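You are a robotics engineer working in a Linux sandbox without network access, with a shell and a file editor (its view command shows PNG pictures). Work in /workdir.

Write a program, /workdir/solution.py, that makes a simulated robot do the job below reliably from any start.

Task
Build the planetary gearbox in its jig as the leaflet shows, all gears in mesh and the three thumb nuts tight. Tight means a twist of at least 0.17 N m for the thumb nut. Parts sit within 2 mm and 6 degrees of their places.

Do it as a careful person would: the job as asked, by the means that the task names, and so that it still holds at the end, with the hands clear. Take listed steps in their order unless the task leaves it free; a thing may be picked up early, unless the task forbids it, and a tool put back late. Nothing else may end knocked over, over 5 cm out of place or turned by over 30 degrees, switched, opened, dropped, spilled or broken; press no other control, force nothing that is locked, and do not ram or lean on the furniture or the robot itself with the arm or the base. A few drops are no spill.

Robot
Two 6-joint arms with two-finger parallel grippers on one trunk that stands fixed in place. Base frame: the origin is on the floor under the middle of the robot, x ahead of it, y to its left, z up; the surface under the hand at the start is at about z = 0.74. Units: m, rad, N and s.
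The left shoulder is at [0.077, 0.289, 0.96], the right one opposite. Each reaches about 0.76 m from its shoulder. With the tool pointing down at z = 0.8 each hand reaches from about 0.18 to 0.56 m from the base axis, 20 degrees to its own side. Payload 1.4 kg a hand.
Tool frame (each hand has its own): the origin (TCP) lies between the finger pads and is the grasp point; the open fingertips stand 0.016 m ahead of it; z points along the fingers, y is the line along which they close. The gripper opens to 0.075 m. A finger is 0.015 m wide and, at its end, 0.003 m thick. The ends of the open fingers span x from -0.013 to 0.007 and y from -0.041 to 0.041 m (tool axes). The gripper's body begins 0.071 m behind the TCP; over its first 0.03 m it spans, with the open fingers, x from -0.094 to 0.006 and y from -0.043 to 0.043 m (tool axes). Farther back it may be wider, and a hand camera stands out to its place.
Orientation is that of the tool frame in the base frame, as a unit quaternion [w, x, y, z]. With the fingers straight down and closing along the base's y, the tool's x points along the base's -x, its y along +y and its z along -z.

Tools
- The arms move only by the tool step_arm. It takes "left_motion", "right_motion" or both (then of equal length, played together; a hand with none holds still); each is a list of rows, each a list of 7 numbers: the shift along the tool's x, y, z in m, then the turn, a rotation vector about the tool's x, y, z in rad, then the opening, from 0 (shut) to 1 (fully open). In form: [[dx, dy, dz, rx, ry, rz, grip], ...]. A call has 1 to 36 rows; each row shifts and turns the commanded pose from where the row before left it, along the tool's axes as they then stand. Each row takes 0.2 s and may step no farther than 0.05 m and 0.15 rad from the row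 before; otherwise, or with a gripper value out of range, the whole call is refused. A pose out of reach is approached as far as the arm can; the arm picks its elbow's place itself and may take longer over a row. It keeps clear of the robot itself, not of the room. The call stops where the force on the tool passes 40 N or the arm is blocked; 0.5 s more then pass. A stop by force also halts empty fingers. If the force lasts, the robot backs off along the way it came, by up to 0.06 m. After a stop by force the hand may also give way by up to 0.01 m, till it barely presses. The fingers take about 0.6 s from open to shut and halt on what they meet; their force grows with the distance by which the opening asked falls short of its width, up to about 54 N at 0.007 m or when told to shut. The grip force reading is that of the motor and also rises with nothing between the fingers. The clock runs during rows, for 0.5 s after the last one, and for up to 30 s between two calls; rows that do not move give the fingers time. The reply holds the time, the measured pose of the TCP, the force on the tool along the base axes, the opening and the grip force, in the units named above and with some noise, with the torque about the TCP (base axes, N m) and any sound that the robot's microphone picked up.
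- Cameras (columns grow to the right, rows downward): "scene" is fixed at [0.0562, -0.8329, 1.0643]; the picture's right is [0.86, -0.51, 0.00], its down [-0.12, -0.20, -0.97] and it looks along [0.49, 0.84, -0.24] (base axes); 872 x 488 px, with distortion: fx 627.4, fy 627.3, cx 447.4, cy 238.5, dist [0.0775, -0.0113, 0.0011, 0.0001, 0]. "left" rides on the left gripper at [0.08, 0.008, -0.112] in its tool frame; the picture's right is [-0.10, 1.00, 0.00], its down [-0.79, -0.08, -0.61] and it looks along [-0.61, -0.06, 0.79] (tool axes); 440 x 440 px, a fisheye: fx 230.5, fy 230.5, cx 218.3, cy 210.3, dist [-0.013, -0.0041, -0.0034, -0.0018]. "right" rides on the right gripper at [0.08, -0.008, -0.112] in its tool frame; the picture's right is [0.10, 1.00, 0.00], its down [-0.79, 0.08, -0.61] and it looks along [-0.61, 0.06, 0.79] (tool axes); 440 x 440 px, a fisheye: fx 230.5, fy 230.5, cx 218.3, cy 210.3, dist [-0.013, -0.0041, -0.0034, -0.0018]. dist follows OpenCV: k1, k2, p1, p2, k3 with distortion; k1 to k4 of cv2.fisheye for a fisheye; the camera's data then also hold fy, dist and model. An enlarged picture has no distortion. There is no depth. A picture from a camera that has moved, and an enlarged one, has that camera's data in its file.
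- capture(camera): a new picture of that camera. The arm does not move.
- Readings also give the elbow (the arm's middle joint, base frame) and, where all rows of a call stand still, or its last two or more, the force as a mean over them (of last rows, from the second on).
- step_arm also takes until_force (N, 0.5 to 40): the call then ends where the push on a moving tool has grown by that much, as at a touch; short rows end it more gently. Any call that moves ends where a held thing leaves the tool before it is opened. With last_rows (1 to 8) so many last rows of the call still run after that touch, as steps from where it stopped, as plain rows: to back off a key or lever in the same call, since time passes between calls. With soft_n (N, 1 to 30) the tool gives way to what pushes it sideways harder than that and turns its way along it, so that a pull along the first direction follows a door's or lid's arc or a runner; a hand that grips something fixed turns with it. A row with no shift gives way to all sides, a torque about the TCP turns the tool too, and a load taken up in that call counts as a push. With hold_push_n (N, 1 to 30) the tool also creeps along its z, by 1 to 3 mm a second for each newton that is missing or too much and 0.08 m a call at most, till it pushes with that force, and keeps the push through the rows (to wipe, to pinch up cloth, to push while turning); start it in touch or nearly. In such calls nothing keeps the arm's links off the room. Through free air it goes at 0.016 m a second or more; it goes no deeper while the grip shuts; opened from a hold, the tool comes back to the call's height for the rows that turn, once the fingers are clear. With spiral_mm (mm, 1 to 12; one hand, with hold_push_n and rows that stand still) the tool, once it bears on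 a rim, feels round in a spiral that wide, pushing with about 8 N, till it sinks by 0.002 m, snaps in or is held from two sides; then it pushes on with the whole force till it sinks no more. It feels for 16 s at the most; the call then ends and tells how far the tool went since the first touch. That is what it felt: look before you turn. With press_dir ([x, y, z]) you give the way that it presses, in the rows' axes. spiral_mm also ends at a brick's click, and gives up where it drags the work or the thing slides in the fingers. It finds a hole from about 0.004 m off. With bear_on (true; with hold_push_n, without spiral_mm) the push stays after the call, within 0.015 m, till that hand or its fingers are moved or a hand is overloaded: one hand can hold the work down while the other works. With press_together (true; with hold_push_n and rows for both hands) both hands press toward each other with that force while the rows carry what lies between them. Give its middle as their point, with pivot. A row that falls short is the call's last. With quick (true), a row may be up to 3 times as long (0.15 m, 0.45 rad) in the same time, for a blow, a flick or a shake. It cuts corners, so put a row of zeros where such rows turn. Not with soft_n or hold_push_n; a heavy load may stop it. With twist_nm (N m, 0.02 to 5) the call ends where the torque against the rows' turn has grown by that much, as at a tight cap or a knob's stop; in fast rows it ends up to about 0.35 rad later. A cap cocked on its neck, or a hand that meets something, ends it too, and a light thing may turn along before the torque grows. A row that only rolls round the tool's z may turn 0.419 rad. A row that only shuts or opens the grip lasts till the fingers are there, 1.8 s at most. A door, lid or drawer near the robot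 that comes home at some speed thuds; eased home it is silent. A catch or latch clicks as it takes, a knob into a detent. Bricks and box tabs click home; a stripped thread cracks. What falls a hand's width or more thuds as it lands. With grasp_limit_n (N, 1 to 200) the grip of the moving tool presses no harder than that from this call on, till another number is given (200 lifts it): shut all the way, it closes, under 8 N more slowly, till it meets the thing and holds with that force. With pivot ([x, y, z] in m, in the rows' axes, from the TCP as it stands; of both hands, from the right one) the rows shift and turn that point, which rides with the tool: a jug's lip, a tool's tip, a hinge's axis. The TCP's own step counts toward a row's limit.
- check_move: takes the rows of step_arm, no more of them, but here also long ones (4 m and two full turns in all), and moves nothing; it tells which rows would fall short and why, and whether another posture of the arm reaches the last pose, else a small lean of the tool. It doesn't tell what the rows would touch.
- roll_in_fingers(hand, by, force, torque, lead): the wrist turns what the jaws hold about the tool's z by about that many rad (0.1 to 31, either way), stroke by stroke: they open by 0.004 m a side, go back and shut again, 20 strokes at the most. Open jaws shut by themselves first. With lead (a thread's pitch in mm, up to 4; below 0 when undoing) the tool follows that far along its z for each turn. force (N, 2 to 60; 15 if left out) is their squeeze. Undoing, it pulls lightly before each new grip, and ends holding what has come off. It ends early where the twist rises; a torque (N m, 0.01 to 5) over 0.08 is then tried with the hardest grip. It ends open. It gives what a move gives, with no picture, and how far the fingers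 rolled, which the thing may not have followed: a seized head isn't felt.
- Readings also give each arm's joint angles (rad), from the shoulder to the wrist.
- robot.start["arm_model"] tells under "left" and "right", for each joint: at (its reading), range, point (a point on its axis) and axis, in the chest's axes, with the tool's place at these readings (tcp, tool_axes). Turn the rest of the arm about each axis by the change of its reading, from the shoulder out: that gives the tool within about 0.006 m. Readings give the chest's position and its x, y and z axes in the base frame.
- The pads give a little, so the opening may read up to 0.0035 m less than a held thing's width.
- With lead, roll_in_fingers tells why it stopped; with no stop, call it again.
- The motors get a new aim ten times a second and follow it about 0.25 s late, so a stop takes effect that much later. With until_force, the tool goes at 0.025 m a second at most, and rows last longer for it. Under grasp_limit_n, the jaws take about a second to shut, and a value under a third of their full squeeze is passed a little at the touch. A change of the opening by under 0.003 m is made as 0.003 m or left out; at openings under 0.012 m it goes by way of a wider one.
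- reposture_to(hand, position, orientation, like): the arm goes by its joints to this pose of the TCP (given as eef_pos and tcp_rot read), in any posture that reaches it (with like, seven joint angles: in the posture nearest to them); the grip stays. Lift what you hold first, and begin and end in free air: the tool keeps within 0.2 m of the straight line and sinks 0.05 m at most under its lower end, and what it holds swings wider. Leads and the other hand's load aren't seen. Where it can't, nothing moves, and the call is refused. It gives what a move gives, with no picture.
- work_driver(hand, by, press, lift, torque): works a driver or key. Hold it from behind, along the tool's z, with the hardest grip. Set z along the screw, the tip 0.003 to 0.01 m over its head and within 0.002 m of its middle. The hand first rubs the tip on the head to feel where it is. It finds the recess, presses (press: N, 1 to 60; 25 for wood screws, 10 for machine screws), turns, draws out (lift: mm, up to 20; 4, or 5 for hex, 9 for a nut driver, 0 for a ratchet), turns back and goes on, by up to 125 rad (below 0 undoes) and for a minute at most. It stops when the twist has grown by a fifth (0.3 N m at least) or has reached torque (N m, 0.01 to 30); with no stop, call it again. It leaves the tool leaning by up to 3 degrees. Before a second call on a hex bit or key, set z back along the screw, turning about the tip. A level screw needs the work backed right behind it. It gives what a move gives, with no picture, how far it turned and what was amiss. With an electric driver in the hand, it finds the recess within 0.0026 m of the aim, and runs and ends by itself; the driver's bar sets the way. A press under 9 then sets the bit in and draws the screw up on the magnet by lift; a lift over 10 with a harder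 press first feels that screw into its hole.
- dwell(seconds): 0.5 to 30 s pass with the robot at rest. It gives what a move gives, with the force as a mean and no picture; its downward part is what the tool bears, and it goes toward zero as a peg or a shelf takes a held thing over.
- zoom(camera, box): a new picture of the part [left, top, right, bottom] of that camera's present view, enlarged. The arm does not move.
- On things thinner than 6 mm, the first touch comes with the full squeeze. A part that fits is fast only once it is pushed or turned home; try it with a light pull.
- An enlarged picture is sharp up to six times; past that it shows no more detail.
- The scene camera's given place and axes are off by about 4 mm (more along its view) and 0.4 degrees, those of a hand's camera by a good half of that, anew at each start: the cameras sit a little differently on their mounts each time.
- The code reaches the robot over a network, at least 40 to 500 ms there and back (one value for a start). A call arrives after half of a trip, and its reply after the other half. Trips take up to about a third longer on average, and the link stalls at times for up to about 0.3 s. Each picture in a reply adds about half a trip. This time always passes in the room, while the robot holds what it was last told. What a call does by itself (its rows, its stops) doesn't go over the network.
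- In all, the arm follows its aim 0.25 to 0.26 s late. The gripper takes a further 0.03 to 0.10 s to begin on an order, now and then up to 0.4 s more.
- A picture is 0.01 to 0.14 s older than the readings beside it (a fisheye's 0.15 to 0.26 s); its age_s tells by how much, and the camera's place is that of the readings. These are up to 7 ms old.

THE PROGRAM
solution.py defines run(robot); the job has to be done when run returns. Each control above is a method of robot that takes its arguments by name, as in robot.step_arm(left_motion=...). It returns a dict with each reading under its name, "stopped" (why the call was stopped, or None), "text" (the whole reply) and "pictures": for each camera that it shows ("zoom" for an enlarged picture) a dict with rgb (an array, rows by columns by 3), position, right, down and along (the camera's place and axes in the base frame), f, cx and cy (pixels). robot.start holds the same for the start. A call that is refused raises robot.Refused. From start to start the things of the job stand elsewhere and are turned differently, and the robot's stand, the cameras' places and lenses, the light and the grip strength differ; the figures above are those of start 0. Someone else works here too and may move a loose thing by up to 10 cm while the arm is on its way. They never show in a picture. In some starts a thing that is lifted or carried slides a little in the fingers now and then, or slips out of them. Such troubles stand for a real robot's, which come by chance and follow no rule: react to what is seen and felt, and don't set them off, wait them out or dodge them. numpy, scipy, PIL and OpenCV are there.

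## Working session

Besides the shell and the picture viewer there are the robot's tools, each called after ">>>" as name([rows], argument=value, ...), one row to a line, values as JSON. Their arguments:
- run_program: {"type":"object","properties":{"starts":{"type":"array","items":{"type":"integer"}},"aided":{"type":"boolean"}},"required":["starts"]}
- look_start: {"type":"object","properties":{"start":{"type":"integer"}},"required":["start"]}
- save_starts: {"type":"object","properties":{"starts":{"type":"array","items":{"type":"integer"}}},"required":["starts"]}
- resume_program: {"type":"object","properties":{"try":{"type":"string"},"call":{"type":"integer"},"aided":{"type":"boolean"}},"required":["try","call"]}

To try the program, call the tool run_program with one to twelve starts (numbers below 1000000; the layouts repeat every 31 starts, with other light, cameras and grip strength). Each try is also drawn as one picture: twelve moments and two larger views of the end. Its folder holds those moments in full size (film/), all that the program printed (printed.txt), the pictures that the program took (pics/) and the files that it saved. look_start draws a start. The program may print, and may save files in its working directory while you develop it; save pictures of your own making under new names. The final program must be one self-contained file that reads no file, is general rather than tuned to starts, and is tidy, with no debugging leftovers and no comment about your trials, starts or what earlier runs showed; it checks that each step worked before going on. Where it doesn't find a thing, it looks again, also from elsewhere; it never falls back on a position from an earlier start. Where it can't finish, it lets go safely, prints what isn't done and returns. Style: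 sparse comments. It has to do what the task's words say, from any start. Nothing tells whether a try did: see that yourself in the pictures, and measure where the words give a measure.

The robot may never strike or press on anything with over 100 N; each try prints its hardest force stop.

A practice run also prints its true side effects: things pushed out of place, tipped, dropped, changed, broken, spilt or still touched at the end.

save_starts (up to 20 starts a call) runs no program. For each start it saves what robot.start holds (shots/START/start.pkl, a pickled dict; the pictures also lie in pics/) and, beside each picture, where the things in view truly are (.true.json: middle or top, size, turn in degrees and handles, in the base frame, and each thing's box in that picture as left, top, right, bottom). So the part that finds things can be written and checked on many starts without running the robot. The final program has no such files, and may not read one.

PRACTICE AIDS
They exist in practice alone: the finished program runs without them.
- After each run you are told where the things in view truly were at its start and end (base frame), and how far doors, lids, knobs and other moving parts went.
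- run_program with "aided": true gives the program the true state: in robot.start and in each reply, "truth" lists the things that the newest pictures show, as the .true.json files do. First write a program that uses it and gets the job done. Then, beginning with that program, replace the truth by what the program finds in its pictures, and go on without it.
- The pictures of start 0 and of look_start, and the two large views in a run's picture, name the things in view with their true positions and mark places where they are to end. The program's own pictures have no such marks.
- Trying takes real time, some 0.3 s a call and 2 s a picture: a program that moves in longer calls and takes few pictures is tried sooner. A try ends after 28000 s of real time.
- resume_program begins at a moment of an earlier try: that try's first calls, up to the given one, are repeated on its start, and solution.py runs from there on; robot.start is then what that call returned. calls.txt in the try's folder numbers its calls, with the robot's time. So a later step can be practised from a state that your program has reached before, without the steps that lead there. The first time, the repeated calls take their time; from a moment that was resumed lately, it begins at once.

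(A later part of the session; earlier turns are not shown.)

```bash
cd /workdir && cat src/h_scout.py src/i_handle.py
```

```text
# ---------------------------------------------------------------- searching the table

DOWN = np.diag([1.0, -1, -1])
SEARCH_ORDER = (RING, SPIDER, OUTPUT_CARRIER, CRANK, INPUT_SUN, MIDDLE_SUN, PLANET, BEARING, MIDDLE_CARRIER, NUT)
DRAB = (MIDDLE_CARRIER, NUT)


def rested(kind, T, view):
    """Slides a part along the line of sight toward the level that it must be lying on."""
    sight = apply(T, kind.mesh.middle) - view.T[:3, 3]
    gaps = np.array([TABLE, BOARD]) - apply(T, kind.mesh.points)[:, 2].min()
    gap = gaps[np.argmin(np.abs(gaps))]
    if abs(gap) > 0.025 * norm(sight) or kind in (MIDDLE_CARRIER, SPIDER):
        return T
    return shift(*sight / sight[2] * gap / (1 + (0.2 / sight[2]) ** 2)) @ T


class Scout(Bench):
    def lacking(self, kind):
        return KIT[kind] - sum(p.kind is kind for p in self.loose + self.built + [a.load for a in self.arms if a.load])

    def identify(self, arm, view, kind, middle, reach, starts=(), sought=None):
        """The fit of such a part about there, other than the known ones, or None if nothing is enough like it."""
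        known = [p.middle for p in self.loose if p.kind is kind and p is not sought]
        known += [apply(self.jig, p.middle) for p in self.built if p.kind is kind]
        cover = self.hidden(view, arm, self.jig, base=True)
        for found in match(view, kind, guesses(view, kind, middle, reach) + list(starts), cover):
            if all(norm(apply(found.T, kind.mesh.middle) - other) > 0.012 for other in known):
                sure = found.score > 0.4 and found.colour > 0.1 and found.merit > 0.6
                likely = found.score > 0.3 and found.colour > 0.5 and found.count > 60 and kind not in DRAB
                if norm((found.T - self.jig)[:2, 3]) > 0.06:
                    found.T = rested(kind, found.T, view)
                low = apply(found.T, kind.mesh.points)[:, 2].min()
                return found if (sure or likely) and TABLE - 0.012 < low < PLATE + 0.07 else None

    def scan(self, middle, unlike, keen):
        """Looks at a patch of the table and takes a closer look at whatever has the colour of a missing part."""
        arm, view = self.view_of(middle, 0.33, 0.145, unlike)
        top = view.turned(DOWN, middle, MM, 165)
        distance = top.T[2, 3] - middle[2]
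        jig = top.cover([(BASE, self.jig)] + [(p.mesh, self.jig @ p.T) for p in self.built])
        levels = np.maximum(top.T[2, 3] - depth_of(jig) + 0.006, middle[2])
        spots = top.on_level(np.dstack(np.meshgrid(np.arange(top.w), np.arange(top.h))), levels[..., None])
        u, v, _ = np.moveaxis(apply(inv(self.jig), spots), -1, 0)
        heap = np.maximum(colour_map(top, 'teal', distance), colour_map(top, 'yellow', distance)) > 0.3
        heap = cv2.morphologyEx((heap & (top.hand > distance) & (np.abs(v) > 0.36)).astype(np.uint8), cv2.MORPH_OPEN, disc(20))
        self.clutter.append(spots[heap > 0][::3] + (0, 0, 0.07))
        free = (top.hand > distance) & (u > -0.222) & (u < 0.165) & (np.abs(v) < 0.52) & (cv2.dilate(heap, disc(40)) == 0)

        def apart_from(bodies, rim):
            return cv2.dilate((top.cover(bodies) > 0).astype(np.uint8), disc(rim)) == 0

        free &= apart_from([(p.mesh, p.T) for p in self.loose] + [(STANDS, self.jig)] * (not keen), 5)
        for kind in SEARCH_ORDER:
            if self.lacking(kind) < 1:
                continue
            colour, size = colour_map(top, kind.colour, distance), kind.mesh.radius
            if kind is NUT:
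                colour = cv2.morphologyEx(cv2.morphologyEx(colour, cv2.MORPH_CLOSE, disc(5)), cv2.MORPH_OPEN, disc(7))
            alike_in_jig = [(p.mesh, self.jig @ p.T) for p in self.built if p.kind.colour == kind.colour]
            colour = colour * apart_from(alike_in_jig + [(BASE, self.jig)] * (kind in DRAB and not keen), 3)
            least = {NUT: 0.25 if keen else 0.7, PLANET: 0.08, BEARING: 0.08}.get(kind, 0.25)
            for _ in range(8):
                colour *= free
                amount = cv2.blur(colour, (15, 15)) * (colour > 0)
                if self.lacking(kind) < 1 or amount.max() < least:
                    break
                seed = spot = spots[np.unravel_index(amount.argmax(), amount.shape)]
                for _ in range(6):
                    weights = colour * (norm(spots - spot) < size * 1.1)
                    spot = np.tensordot(weights, spots, 2) / weights.sum()
                colour[(norm(spots - seed) < 0.011) | (norm(spots - spot) < size)] = 0
                found = self.identify(arm, arm.look(spot, size * 1.3 + 0.012), kind, spot, size * 0.6 + 0.005)
                if found:
                    self.loose.append(Part(kind, found.T))
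                    free &= apart_from([(kind.mesh, found.T)], 5)
        return view

    def survey(self, kinds, near=None):
        """Searches until no part of these kinds is missing: first near a point, then all over, then from other sides."""
        def tiles(columns):
            return [apply(self.jig, np.array([u, v, BOARD + 0.006 - PLATE]))
                    for k, v in enumerate(columns) for u in (-0.11, 0.08)[::(-1) ** k]]

        first, second = tiles((-0.33, -0.11, 0.11, 0.33)), tiles((-0.42, -0.21, 0, 0.21, 0.42))
        if near is not None:
            near = np.r_[near[:2], BOARD + 0.006]
            first, second = ([near] + sorted(group, key=lambda p: norm(p - near)) for group in (first, second))
        seen = []
        for k, middle in enumerate(first + second + first + second):
            if all(self.lacking(kind) < 1 for kind in kinds):
                return
            try:
                unlike = [view for at, view in seen if norm(at - middle) < 0.01]
                seen.append((middle, self.scan(middle, unlike, k >= len(first) or (k == 0 and near is not None))))
            except Trouble:
                continue


# ---------------------------------------------------------------- picking up and setting down

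PICK_GAP, RELEASE_GAP = 10 * MM, 7 * MM
SQUEEZE = 30


def nearest_twin(kind, T, like):
    """Of the poses that look the same as T, the one turned most like another."""
    twins = T @ kind.symmetries
    return twins[np.argmax(np.einsum('kij,ij->k', twins[:, :3, :3], like[:3, :3]))]


def tilt_cost(kind, Ts):
    """What speaks against letting go of a part at these poses; if it cannot stand, it had best lie on its side."""
    tilt = tilt_of(Ts)
    tilt = np.minimum(tilt, np.pi - tilt) if kind.flips else tilt
    return np.where(tilt < kind.steady, 4 * (tilt / kind.steady) ** 2, 12 + np.abs(tilt - 85 * DEG) / (10 * DEG))


class Handler(Scout):
    mislaid = None

    def lose(self, part, where):
        for arm in self.arms:
            arm.load = None if arm.load is part else arm.load
        self.loose = [p for p in self.loose if p is not part]
        self.mislaid = part.kind, where
        raise Trouble('the %s is not where it was thought to be' % part.kind.name)

    def pick_costs(self, arm, part, relief):
        """For each way to hold a part: the cost of picking it up like that, and the tool's pose in its axes."""
        grasps = grasps_of(part.kind)
        holds = part.kind.symmetries[:, None] @ grasps.T
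        Ts = part.T @ holds
        cost = posture_cost(arm, Ts) + grasps.cost
        ok = np.isfinite(cost)
        room = relief.hand_clearance(Ts[ok], np.broadcast_to(grasps.width, ok.shape)[ok] + PICK_GAP)
        cost[ok] += np.where(room > 0, 1 / (1 + np.abs(room) / MM), np.inf)
        return cost.min(0) + (arm is not self.busy), holds[cost.argmin(0), np.arange(len(grasps.T))]

    def check_load(self, arm):
        """Sees how the part sits in the fingers."""
        part, kind, mesh = arm.load, arm.load.kind, arm.load.mesh
        middle = apply(arm.pose @ arm.in_hand, mesh.middle)
        if arm.width < 3 * MM:
            self.lose(part, middle)
        view = arm.look(middle, mesh.radius * 1.15 + 0.004)
        T = view.tool @ arm.in_hand
        starts = [T] + [S for _, S in slides(view, mesh, T, edge_maps(view, 3), 45, 3, view.hand, 2)]
        best = match(view, kind, starts, view.hand)[0]
        if best.score < 0.44:
            view = arm.look(middle, mesh.radius * 1.4 + 0.01)
            best = match(view, kind, [best.T] + guesses(view, kind, middle, mesh.radius * 0.7, (0, 10)), view.hand)[0]
        if best.score > 0.3:
            arm.in_hand = inv(view.tool) @ nearest_twin(kind, best.T, T)
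        return best.score > 0.3

    def pick(self, arm, part, hold, width):
        """Takes a part with the tool at the pose hold in its axes; False if it lies otherwise than planned."""
        kind, relief, T = part.kind, self.relief(), part.T @ hold
        arm.opening = min(width + PICK_GAP + 0.02, SPAN)
        self.travel(arm, raised(T, 0.026 + max(0, -relief.hand_clearance(T[None], arm.opening)[0] - 0.01)), relief)
        view = arm.look(part.middle, kind.mesh.radius * 1.2 + 0.008)
        found = self.identify(arm, view, kind, part.middle, kind.mesh.radius * 0.4 + 0.004, [part.T], part)
        if not found:
            self.lose(part, part.middle)
        expected, part.T = part.T, nearest_twin(kind, found.T, part.T)
        if kind is BEARING:
            part.T = part.T @ spin(-yaw_of(inv(expected) @ part.T))
        T = part.T @ hold
        if (not alike(kind, part.T, expected, 0.012, 12 * DEG) or arm.slack(T) < 0.02
                or self.relief().hand_clearance(T[None], width + PICK_GAP)[0] < -1.5 * MM):
            return False
        arm.opening = width + PICK_GAP
        arm.line(raised(T, 0.017))
        arm.settle(raised(T, 0.017), 1.8 * MM, 6 * MM)
        if arm.lower(T) < 3.5 * MM:
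            arm.settle(T, 2 * MM, 1.5 * MM, 1)
            arm.grip(0, SQUEEZE)
            if arm.width > 3 * MM:
                self.loose.remove(part)
                arm.load, arm.in_hand = part, inv(arm.pose) @ part.T
                arm.line(raised(arm.goal, 0.024), 0.012, wait=False)
                return True
            arm.grip(width + PICK_GAP)
        arm.line(raised(T, 0.03))
        return False

    def release(self, arm):
        arm.load.T = arm.pose @ arm.in_hand
        arm.load = None
        arm.grip(arm.width + RELEASE_GAP + 2 * MM, wait=False)
        arm.line(raised(arm.goal, 0.032), 0.01)

    def free_spots(self, radius, relief):
        """Level places with nothing on them, the handiest first."""
        flat = cv2.dilate(relief.heights, np.ones((int(radius / MM) * 2 + 1,) * 2)) - cv2.erode(self.ground, np.ones((int(radius / MM) * 2 - 19,) * 2))
        grid = np.array(list(itertools.product(np.arange(-0.19, 0.13, 0.01), np.arange(-0.33, 0.331, 0.01), [0])))
        spots = apply(self.jig, grid[grid[:, 0] > radius - 0.222])
        spots = spots[flat[Relief.cells(spots)] < 1 * MM]
        spots[:, 2] = self.ground[Relief.cells(spots)]
        chosen = []
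        for spot in sorted(spots, key=lambda p: norm((p - (0.43, 0, BOARD)) * (1, 0.3, 5))):
            if len(chosen) < 14 and all(norm(spot - other) > 0.04 for other in chosen):
                chosen.append(spot)
        return np.array(chosen).reshape(-1, 3)

    def set_down(self, arm, useful=lambda part: True):
        """Puts the load on a free spot, as upright as the hand can get it, and so that it is useful if that can be."""
        part, kind, relief = arm.load, arm.load.kind, self.relief()
        self.cross(arm, raised(arm.goal, max(0.0, 0.012 - self.clear(arm, arm.goal[None], relief)[0])), relief)
        self.check_load(arm)
        spots = self.free_spots(kind.mesh.radius + 0.018, relief)
        spots = spots if len(spots) else self.free_spots(kind.mesh.radius * 0.8 + 0.004, relief)
        headings, pitches = np.meshgrid(np.arange(-180, 180, 20) * DEG, np.arange(-55, 66, 4) * DEG)
        R = pointing(headings.ravel(), pitches.ravel()) @ arm.in_hand[:3, :3]
        centred = -R @ kind.mesh.middle
        centred[:, 2] = 0.5 * MM - (kind.mesh.points @ R[:, 2].T).min(0)
        poses = pose(R, spots[:, None] + centred)
        Ts = poses @ inv(arm.in_hand)
        cost = 0.4 * posture_cost(arm, Ts) + tilt_cost(kind, poses) + 3 * norm(spots - arm.pose[:3, 3])[:, None] + 0.1 * np.arange(len(spots))[:, None]
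        best = np.flatnonzero(np.isfinite(cost))
        best = best[np.argsort(cost.ravel()[best])][:2500]
        poses, Ts = poses.reshape(-1, 4, 4)[best], Ts.reshape(-1, 4, 4)[best]
        ok = relief.hand_clearance(Ts, arm.width + RELEASE_GAP + 2 * MM) > -1 * MM
        if not ok.any():
            raise Trouble('there is no room to set the %s down' % kind.name)
        options, tried = list(zip(poses[ok], Ts[ok])), []
        for P, T in options:
            rest = self.resting(kind, P)
            if len(tried) < 8 and not any(alike(kind, rest, other, 0.05, 25 * DEG) for other in tried):
                tried.append(rest)
                if useful(Part(kind, rest)):
                    break
        else:
            P, T = options[0]
        self.travel(arm, raised(T, 0.012), relief)
        self.check_load(arm)
        T = raised(T, apply(P, kind.mesh.points)[:, 2].min() - apply(T @ arm.in_hand, kind.mesh.points)[:, 2].min())
        arm.lower(raised(T, -4 * MM), 3)
        self.release(arm)
        rest = Part(kind, self.resting(kind, P))
        found = self.identify(arm, arm.look(rest.middle, kind.mesh.radius * 1.4 + 0.012), kind, rest.middle, kind.mesh.radius * 0.8, [rest.T])
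        if not found:
            self.lose(part, rest.middle)
        self.loose.append(Part(kind, found.T))

    @staticmethod
    def resting(kind, T):
        """Where a part comes to lie that is let go of at T."""
        T = kind.upward(T)
        if tilt_of(T) > kind.steady:
            return T
        R, middle = aligning(T[:3, 2], EZ) @ T[:3, :3], apply(T, kind.mesh.middle)
        return pose(R, np.r_[(middle - R @ kind.mesh.middle)[:2], apply(T, kind.mesh.points)[:, 2].min() - kind.bottom])

    def rearrange(self, parts, useful):
        """Picks one of the parts up in any way and sets it down better; False if none can be picked up."""
        relief, options = self.relief(), []
        for part, arm in itertools.product(parts, self.arms):
            grasps = grasps_of(part.kind)
            cost, holds = self.pick_costs(arm, part, relief)
            pitches = pose(pointing(0, np.arange(-36, 49, 4) * DEG))[:, None] @ inv(grasps.T)
            cost = cost + tilt_cost(part.kind, pitches).min(0)
            k = np.argmin(cost)
            options.append((cost[k], arm, part, holds[k], grasps.width[k]))
        cost, arm, *how = min(options, key=lambda o: o[0])
        if np.isfinite(cost) and self.pick(arm, *how):
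            self.set_down(arm, useful)
        return np.isfinite(cost)
```

```bash
cd /workdir && cat src/j_build.py src/k_nuts.py
```

```text
# ---------------------------------------------------------------- putting parts in

class Step:
    """A part to put in: its height in the jig, how far above that it first touches, and how far it may be let fall."""

    def __init__(self, kind, height, entry, drop):
        self.kind, self.height, self.entry, self.drop = kind, height * MM, entry * MM, drop * MM


STEPS = ([Step(BEARING, -6, 6, 3.5), Step(OUTPUT_CARRIER, 2, 20, 8), Step(MIDDLE_SUN, 6.45, 10.3, 4)]
         + [Step(PLANET, 6.45, 13, 6.5)] * 3
         + [Step(RING, 0, 54, 11), Step(MIDDLE_CARRIER, 19.45, 15, 1), Step(INPUT_SUN, 23.9, 10.6, 4)]
         + [Step(PLANET, 23.9, 13, 6.5)] * 3
         + [Step(RING, 19.3, 34.7, 8.5), Step(SPIDER, 38.6, 17.3, 4)]
         + [Step(NUT, 50.7, 3.3, 0)] * 3
         + [Step(CRANK, 45.3, 10.6, 3)])
CARRIERS, SUNS = (OUTPUT_CARRIER, MIDDLE_CARRIER), (MIDDLE_SUN, INPUT_SUN)
TOOTH = 30 * DEG


class Builder(Handler):
    def latest(self, kinds):
        return [p for p in self.built if p.kind in kinds][-1]

    def stage(self):
        """The topmost carrier, and its sun and planets so far, as three lists."""
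        firsts = [k for k, p in enumerate(self.built) if p.kind in CARRIERS]
        parts = self.built[firsts[-1]:] if firsts else []
        return [[p for p in parts if p.kind in kinds] for kinds in (CARRIERS, SUNS, [PLANET])]

    def goals(self, step):
        """All poses in the jig's axes at which the step's part belongs, with its teeth ready to mesh."""
        kind, places = step.kind, [(np.zeros(2), 0.0)]
        if kind is OUTPUT_CARRIER:
            places = [(np.zeros(2), a * DEG) for a in range(0, 120, 10)]
        elif kind in SUNS:
            places = [(np.zeros(2), 4 * yaw_of(self.latest(CARRIERS).T) + a) for a in (0, TOOTH)]
        elif kind is MIDDLE_CARRIER:
            places = [(np.zeros(2), yaw_of(self.latest(SUNS).T) + a * DEG) for a in (0, 60)]
        elif kind is CRANK:
            places = [(np.zeros(2), yaw_of(self.latest(SUNS).T) + a * DEG) for a in range(30, 390, 60)]
        elif kind is NUT:
            places = [(polar(STUD_CIRCLE * MM, a), 0.0) for a in THIRDS]
        elif kind is PLANET:
            carrier, sun = self.latest(CARRIERS), self.latest(SUNS)
            places = [(carrier.T[:2, 3] + polar(PIN_CIRCLE * MM, a), 2 * a - yaw_of(sun.T) + TOOTH / 2)
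                      for a in yaw_of(carrier.T) + THIRDS]
        poses = [pose(about(EZ, a), (*at, step.height)) for at, a in places]
        poses = [T for T in poses if not any(p.kind is kind and norm(p.T[:3, 3] - T[:3, 3]) < 0.012 for p in self.built)]
        return (np.array(poses)[:, None] @ kind.turns).reshape(-1, 4, 4)

    def place_costs(self, arm, Ts, widths, relief, most):
        """The cost of letting go at these tool poses, and how far above them the hand has to stop."""
        cost, drop = 1.5 * posture_cost(arm, Ts), np.zeros(Ts.shape[:-2])
        ok = np.isfinite(cost)
        drop[ok] = np.maximum(0.3 * MM - relief.hand_clearance(Ts[ok], np.broadcast_to(widths, ok.shape)[ok] + RELEASE_GAP), 0)
        return cost + np.where(drop <= most, drop / (2.5 * MM), np.inf), drop

    def planner(self, step):
        """A function that gives the best arm and grasp to take a part straight to the step's place, with the cost."""
        grasps, relief = grasps_of(step.kind), self.relief()
        Ts = (self.jig @ self.goals(step))[:, None] @ grasps.T
        placing = [self.place_costs(arm, Ts, grasps.width, relief, step.drop)[0].min(0) for arm in self.arms]

        def plan(part):
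            options, around = [], relief if part in self.loose else self.relief(extra=[part])
            for arm, cost in zip(self.arms, placing):
                picking, holds = self.pick_costs(arm, part, around)
                cost = np.where(grasps.lifts_off, picking + cost, np.inf)
                k = np.argmin(cost)
                options.append((cost[k], arm, part, holds[k], grasps.width[k]))
            return min(options, key=lambda o: o[0])

        return plan

    def choose(self, arm, step, stay=0.0):
        """The goal to take with the part as it is held, and the height above it at which to let go."""
        goals = self.goals(step)
        goals = np.concatenate([goals, goals @ step.kind.over]) if step.kind.flips else goals
        Ts = self.jig @ goals @ inv(arm.in_hand)
        cost, drop = self.place_costs(arm, Ts, arm.width + 1.5 * MM, self.relief(), step.drop + 1.5 * MM)
        k = np.argmin(cost + stay * norm(between(Ts, arm.pose) * (40, 40, 0, 3, 3, 3)))
        if np.isinf(cost[k]):
            raise Trouble('the %s cannot be put in as it is held' % step.kind.name)
        return goals[k], drop[k]

    # seeing how things stand in the jig

    def observe(self, arm):
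        """Sees where the jig is from the arm's present posture."""
        found = self.fit_jig(arm, arm.look(apply(self.jig, EZ * 0.012), 0.085), [self.jig], 18)
        if found.score > 0.4:
            self.jig = found.T

    def refit(self, arm, view, part, turns):
        """Corrects a built part's pose, and tells how far it has turned."""
        cover, before = self.hidden(view, arm, self.jig, [part], base=True), part.T
        best = max((fit([view], part.mesh, self.jig @ part.T @ spin(a * DEG), leeway(1, 0.5, 10, 1), (10, 6, 3), [cover]) for a in turns),
                   key=lambda f: f.score)
        if best.score > 0.38 and best.count > 30:
            part.T = inv(self.jig) @ best.T
        return wrap(yaw_of(part.T) - yaw_of(before))

    def review(self, arm):
        """Sees where the jig is and how the parts of the top stage are turned."""
        self.observe(arm)
        carrier, sun, planets = self.stage()
        if not carrier:
            return
        view = arm.look(apply(self.jig @ carrier[0].T, EZ * 0.013), 0.043)
        for part in sun:
            turn = self.refit(arm, view, part, range(-20, 31, 10))
            for planet in planets:
                planet.T = planet.T @ spin(-turn)
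        if self.built[-1].kind in (SPIDER, NUT):
            return
        cover = self.hidden(view, arm, self.jig, carrier + planets, base=True)

        def turned_by(angle):
            return [spin(angle) @ p.T @ spin(angle * (p.kind is PLANET)) for p in carrier + planets]

        def score(angle):
            fits = [fit([view], p.mesh, self.jig @ T, leeway(1, 0.3, 3), (6, 3), [cover]) for p, T in zip(carrier + planets, turned_by(angle))]
            return np.mean([f.score for f in fits[-3:]])

        if score(0) < 0.35:
            for part, T in zip(carrier + planets, turned_by(max(np.arange(-60, 60, 5) * DEG, key=score))):
                part.T = T
        for part in planets:
            self.refit(arm, view, part, (-8, 0, 8))
        if planets:
            slip = [wrap(np.arctan2(*p.T[1::-1, 3]) - yaw_of(carrier[0].T), THIRDS[1]) for p in planets]
            carrier[0].T = carrier[0].T @ spin(np.mean(slip))
        self.refit(arm, view, carrier[0], (0,) if planets else (-6, 0, 6))

    def confirm(self, arm, step, part, goal):
        """Sees whether a part that was let go of sits in its place."""
        kind, views = part.kind, []
        for _ in range(3):
            middle = apply(self.jig @ goal, kind.mesh.middle)
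            if views:
                arm, _ = self.view_of(middle, 0.17 + kind.mesh.radius, 0.06, views)
            self.observe(arm)
            views.append(arm.look(apply(self.jig @ goal, kind.mesh.middle), kind.mesh.radius * 1.25 + 0.008))
            starts = [raised(self.jig @ goal, h * MM) for h in (0, 3.5, 7, 12)]
            found = self.identify(arm, views[-1], kind, middle, kind.mesh.radius * 0.4 + 0.004, starts)
            if found:
                T = nearest_twin(kind, inv(self.jig) @ found.T, goal)
                off = between(goal, T)
                if norm(off[:2]) < (0.006 if kind is PLANET else 0.0028) and abs(off[2]) < 0.0028 and norm(off[3:5]) < 5 * DEG:
                    part.T = pose(about(EZ, yaw_of(T)), (*(T if kind is PLANET else goal)[:2, 3], step.height))
                    self.built.append(part)
                    return True
                if len(views) > 1:
                    self.loose.append(Part(kind, found.T))
                    return False
        self.lose(part, middle)

    # the moves

    def wiggle(self, arm, part_at, radius):
        """Presses lightly and feels round for the way in."""
        phase = np.arange(1, 17) * np.pi / 4
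        size = np.interp(np.arange(1, 17), (0, 2, 13, 16), (0, 1, 1, 0))
        swing = size * np.sin(phase * 0.8) * (1.2 if arm.load.mesh.radius > 0.05 else 8) * DEG
        steps = np.c_[polar(size * radius, phase), np.full(16, -3 * MM), np.zeros((16, 2)), swing]
        arm.play(arm.forward(arm.joints_for(moved(part_at, steps) @ inv(arm.in_hand))))

    def seat(self, arm, target):
        """Brings the load down to a pose; False if it will not go."""
        T, radius, before = target @ inv(arm.in_hand), 0.0, np.inf
        for _ in range(6):
            height = arm.lower(T)
            if height < 1.6 * MM or arm.width < 3 * MM:
                return arm.width > 3 * MM
            radius = radius + 1.5 * MM if height > before - 1.5 * MM else 2 * MM
            if radius > 4 * MM:
                break
            self.wiggle(arm, raised(target, height), radius)
            before = height
        return False

    def insert(self, arm, step):
        part = arm.load
        goal, drop = self.choose(arm, step)

        def tool(height):
            return raised(self.jig @ goal @ inv(arm.in_hand), height)

        self.travel(arm, tool(step.entry + 0.008))
        for _ in range(5):
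            self.check_load(arm)
            self.review(arm)
            goal, drop = self.choose(arm, step, 1.0)
            if norm(between(tool(step.entry + 0.008), arm.pose) / leeway(12, 8, 12)) > 1:
                self.travel(arm, tool(step.entry + 0.008))
                continue
            arm.line(tool(step.entry + 0.003), 0.006)
            arm.settle(tool(step.entry + 0.003), 0.7 * MM, 2.5 * MM)
            if self.seat(arm, raised(self.jig @ goal, drop)):
                self.release(arm)
                return self.confirm(arm, step, part, step.kind.upward(goal))
            arm.line(tool(step.entry + 0.010), 0.01)
        raise Trouble('the %s does not go in' % part.kind.name)

    def mesh_error(self):
        """How far the top planets are turned from where the ring's teeth want them."""
        planets = self.stage()[2]
        middle = np.mean([p.T[:2, 3] for p in planets], 0)
        errors = [yaw_of(p.T) + 2 * np.arctan2(*(p.T[:2, 3] - middle)[::-1]) - TOOTH / 2 for p in planets]
        return np.angle(np.exp(12j * np.array(errors)).sum()) / 12

    def time_gears(self):
        """Turns the sun until the planets are ready for the ring."""
        for _ in range(6):
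            arm, _ = self.view_of(apply(self.jig, EZ * 0.025), 0.2, 0.06)
            self.review(arm)
            error = self.mesh_error()
            if abs(error) < 6 * DEG:
                return
            sun = self.latest(SUNS)
            T = self.jig @ sun.T @ shift(z=0.025) @ pose(pointing(np.arange(0, 360, 30)[:, None] * DEG, np.arange(0, 50, 7) * DEG)) @ shift(z=-0.011)
            T = T.reshape(-1, 4, 4)
            costs = [posture_cost(a, T) + posture_cost(a, moved(T, np.r_[np.zeros(5), error])) for a in self.arms]
            which, k = np.unravel_index(np.argmin(costs), np.shape(costs))
            arm, centre = self.arms[which], pose(p=(self.jig @ sun.T)[:3, 3])
            arm.opening = 0.03
            self.travel(arm, raised(T[k], 0.015))
            arm.line(T[k], 0.006)
            arm.settle(T[k], 1 * MM, 2 * MM)
            arm.grip(0, 12)
            arm.line(centre @ spin(error) @ inv(centre) @ T[k], turn=0.04)
            arm.grip(0.03, wait=False)
            arm.line(raised(arm.goal, 0.03))

    def attempt(self, step):
        """One try at a step, from whatever state the last one left; True once the part is in."""
        kind = step.kind
        for arm in self.arms:
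            if arm.load:
                self.set_down(arm, lambda part: part.kind is not kind or np.isfinite(self.planner(step)(part)[0]))
        if self.mislaid:
            (lost, where), self.mislaid = self.mislaid, None
            self.survey([lost], where)
        if not any(p.kind is kind for p in self.loose):
            self.survey([kind])
        parts = [p for p in self.loose if p.kind is kind]
        if not parts:
            return False
        if kind is RING:
            self.time_gears()
        plan = self.planner(step)
        cost, arm, *how = min(map(plan, parts), key=lambda o: o[0])
        if cost < 14:
            return self.pick(arm, *how) and self.insert(arm, step)
        if not self.rearrange(parts, lambda part: plan(part)[0] < 14):
            if np.isfinite(cost):
                return self.pick(arm, *how) and self.insert(arm, step)
            self.lose(parts[0], parts[0].middle)
        return False

    def put_in(self, step):
        reason = 'it is not to be found'
        for _ in range(12):
            try:
                if self.attempt(step):
                    return
            except Trouble as trouble:
                reason = str(trouble)
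        raise Trouble(reason)


# ---------------------------------------------------------------- the thumb nuts

NUT_SEAT, THREAD = 44.1 * MM, 1 * MM / (2 * np.pi)
NUT_OPEN = 0.037


def nut_hold(pitch):
    """The tool's pose in a nut's axes with the pads on its knob."""
    R = pointing(0, pitch)
    touch = pad_points() @ R.T
    touch += (0, 0, 4.5 * MM - touch[:, 2].min())
    return pose(R, (-touch[touch[:, 2] < 14 * MM, 0].mean(), 0, touch[0, 2] - (pad_points() @ R.T)[0, 2]))


class Fitter(Builder):
    def stroke_plan(self, nut):
        """The arm and grasp that turn a nut farthest at a time, and the first and last heading of a stroke."""
        relief, options = self.relief(nut), []
        seated = pose(p=apply(self.jig, np.r_[nut.T[:2, 3], NUT_SEAT]))
        for arm, pitch in itertools.product(self.arms, np.arange(7, 57, 7) * DEG):
            headings = np.arctan2(*(seated[:3, 3] - arm.shoulder)[1::-1]) + np.arange(-80, 81, 4) * DEG
            Ts = seated @ spin(headings) @ nut_hold(pitch)
            ok = np.minimum(arm.slack(Ts), arm.slack(raised(Ts, 0.04)) + 0.08) > 0.12
            if ok.any():
                ok[ok] = relief.hand_clearance(Ts[ok], NUT_OPEN + 4 * MM) > 1 * MM
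            for low, high in np.flatnonzero(np.diff(np.r_[0, ok, 0])).reshape(-1, 2):
                first, last = headings[high - 1], headings[low]
                options.append((first - last - 1.2 * pitch + 0.2 * (arm is self.busy), arm, nut_hold(pitch), first, last))
        if not options:
            raise Trouble('a thumb nut is out of reach')
        return max(options, key=lambda o: o[0])[1:]

    def nut_height(self, arm, nut):
        """Sees how high the nut stands on its stud."""
        self.observe(arm)
        view = arm.look(apply(self.jig, nut.middle), 0.022)
        cover = self.hidden(view, arm, self.jig, [nut], base=True)
        starts = [raised(self.jig @ nut.T, h * MM) @ spin(a * DEG) for h in (1.5, -1.5) for a in (0, 9, 17)]
        best = match(view, NUT, starts, cover)[0]
        T = inv(self.jig) @ best.T
        if best.score > 0.4 and norm((T - nut.T)[:2, 3]) < 0.004:
            nut.T[2, 3] = T[2, 3]
        return best

    def screw(self, nut):
        arm, hold, first, last = self.stroke_plan(nut)

        def tool(heading, rise=0.0):
            return raised(pose(p=apply(self.jig, nut.T[:3, 3])), rise) @ spin(heading) @ hold

        def arc(start, end, rise=0.0, **options):
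            arm.follow(lambda s: arm.joints_for(tool(start + (end - start) * s, rise)), **options)

        def stroke(squeeze, **options):
            arm.grip(0, squeeze)
            arc(first, last, -2.5 * MM, ease=False, **options)

        def go_back(end):
            arm.grip(NUT_OPEN, wait=False)
            arc(heading_now(), end, wait=False)
            arm.play([arm.aim])

        def heading_now():
            return (first + last) / 2 + wrap(yaw_of(arm.goal @ inv(hold)) - (first + last) / 2)

        def spin_down(cycles):
            phase = np.arange(1, 8 * cycles + 1) * np.pi / 4
            size = np.interp(np.arange(1, len(phase) + 1), (0, 1, len(phase) - 1, len(phase)), (0, 1, 1, 0))
            offsets = np.c_[7 * MM * np.cos(phase) * size, 5 * MM * np.clip(1.5 * np.sin(phase), -1, 1) * size, 0 * phase]
            arm.opening = 0.0275
            arm.play(arm.forward(arm.joints_for(pose(p=offsets @ about(EZ, middle).T) @ tool(middle))))
            arm.grip(NUT_OPEN)

        def twist():
            lever = arm.pose[:3, 3] - apply(self.jig, nut.T[:3, 3])
            return (arm.torque + np.cross(lever, arm.force))[2]

        middle = (first + last) / 2
        say('SCREW', arm.name, 'pitch %.0f' % (np.arccos(-hold[2, 2]) / DEG), 'range', first / DEG, last / DEG, apply(self.jig, nut.T[:3, 3]) * 1e3)
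        arm.opening = NUT_OPEN
        self.travel(arm, tool(middle, 0.018))
        self.nut_height(arm, nut)
        arm.line(tool(middle), 0.008)
        arm.settle(tool(middle), 1 * MM, 1.5 * MM)
        for _ in range(VARIANT['strokes']):
            go_back(first)
            stroke(15)
            say('stroke', mm6(between(tool(last), arm.pose)), arm.force, 'twist %.3f' % twist())
        go_back(middle)
        self.nut_height(arm, nut)
        still = 0
        for _ in range(10):
            before = nut.T[2, 3]
            arm.settle(tool(middle), 1 * MM, 1.5 * MM, 2)
            spin_down(4)
            self.nut_height(arm, nut)
            still = still + 1 if nut.T[2, 3] > before - 0.35 * MM else 0
            if still > 1:
                break
        for _ in range(12):
            go_back(first)
            stroke(10, twist_nm=0.14, turn=0.1)
            say('stroke', mm6(between(tool(heading_now()), arm.pose)), 'heading', heading_now() / DEG, arm.force, 'twist %.3f' % twist())
            if arm.stopped:
                break
        go_back(first)
        self.nut_height(arm, nut)
        arm.settle(tool(first), 1 * MM, 1.5 * MM, 2)
        arm.grip(0, VARIANT['squeeze'])
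        for k in range(1, 25):
            heading = first - 2.5 * DEG * k
            arm.line(tool(heading), ease=False)
            say('final %d' % k, mm6(between(tool(heading), arm.pose)), arm.force, 'Mz %.3f' % arm.torque[2], 'twist %.3f' % twist(), 'w %.1f' % (arm.width * 1e3))
            if twist() > VARIANT['limits'][sum(p.kind is NUT for p in self.built) - 1] or heading < last:
                break
        arm.line(tool(heading + 4 * DEG), ease=False, wait=False)
        arm.grip(NUT_OPEN, wait=False)
        arm.line(raised(arm.goal, 0.03), 0.012)
        self.nut_height(arm, nut)
```

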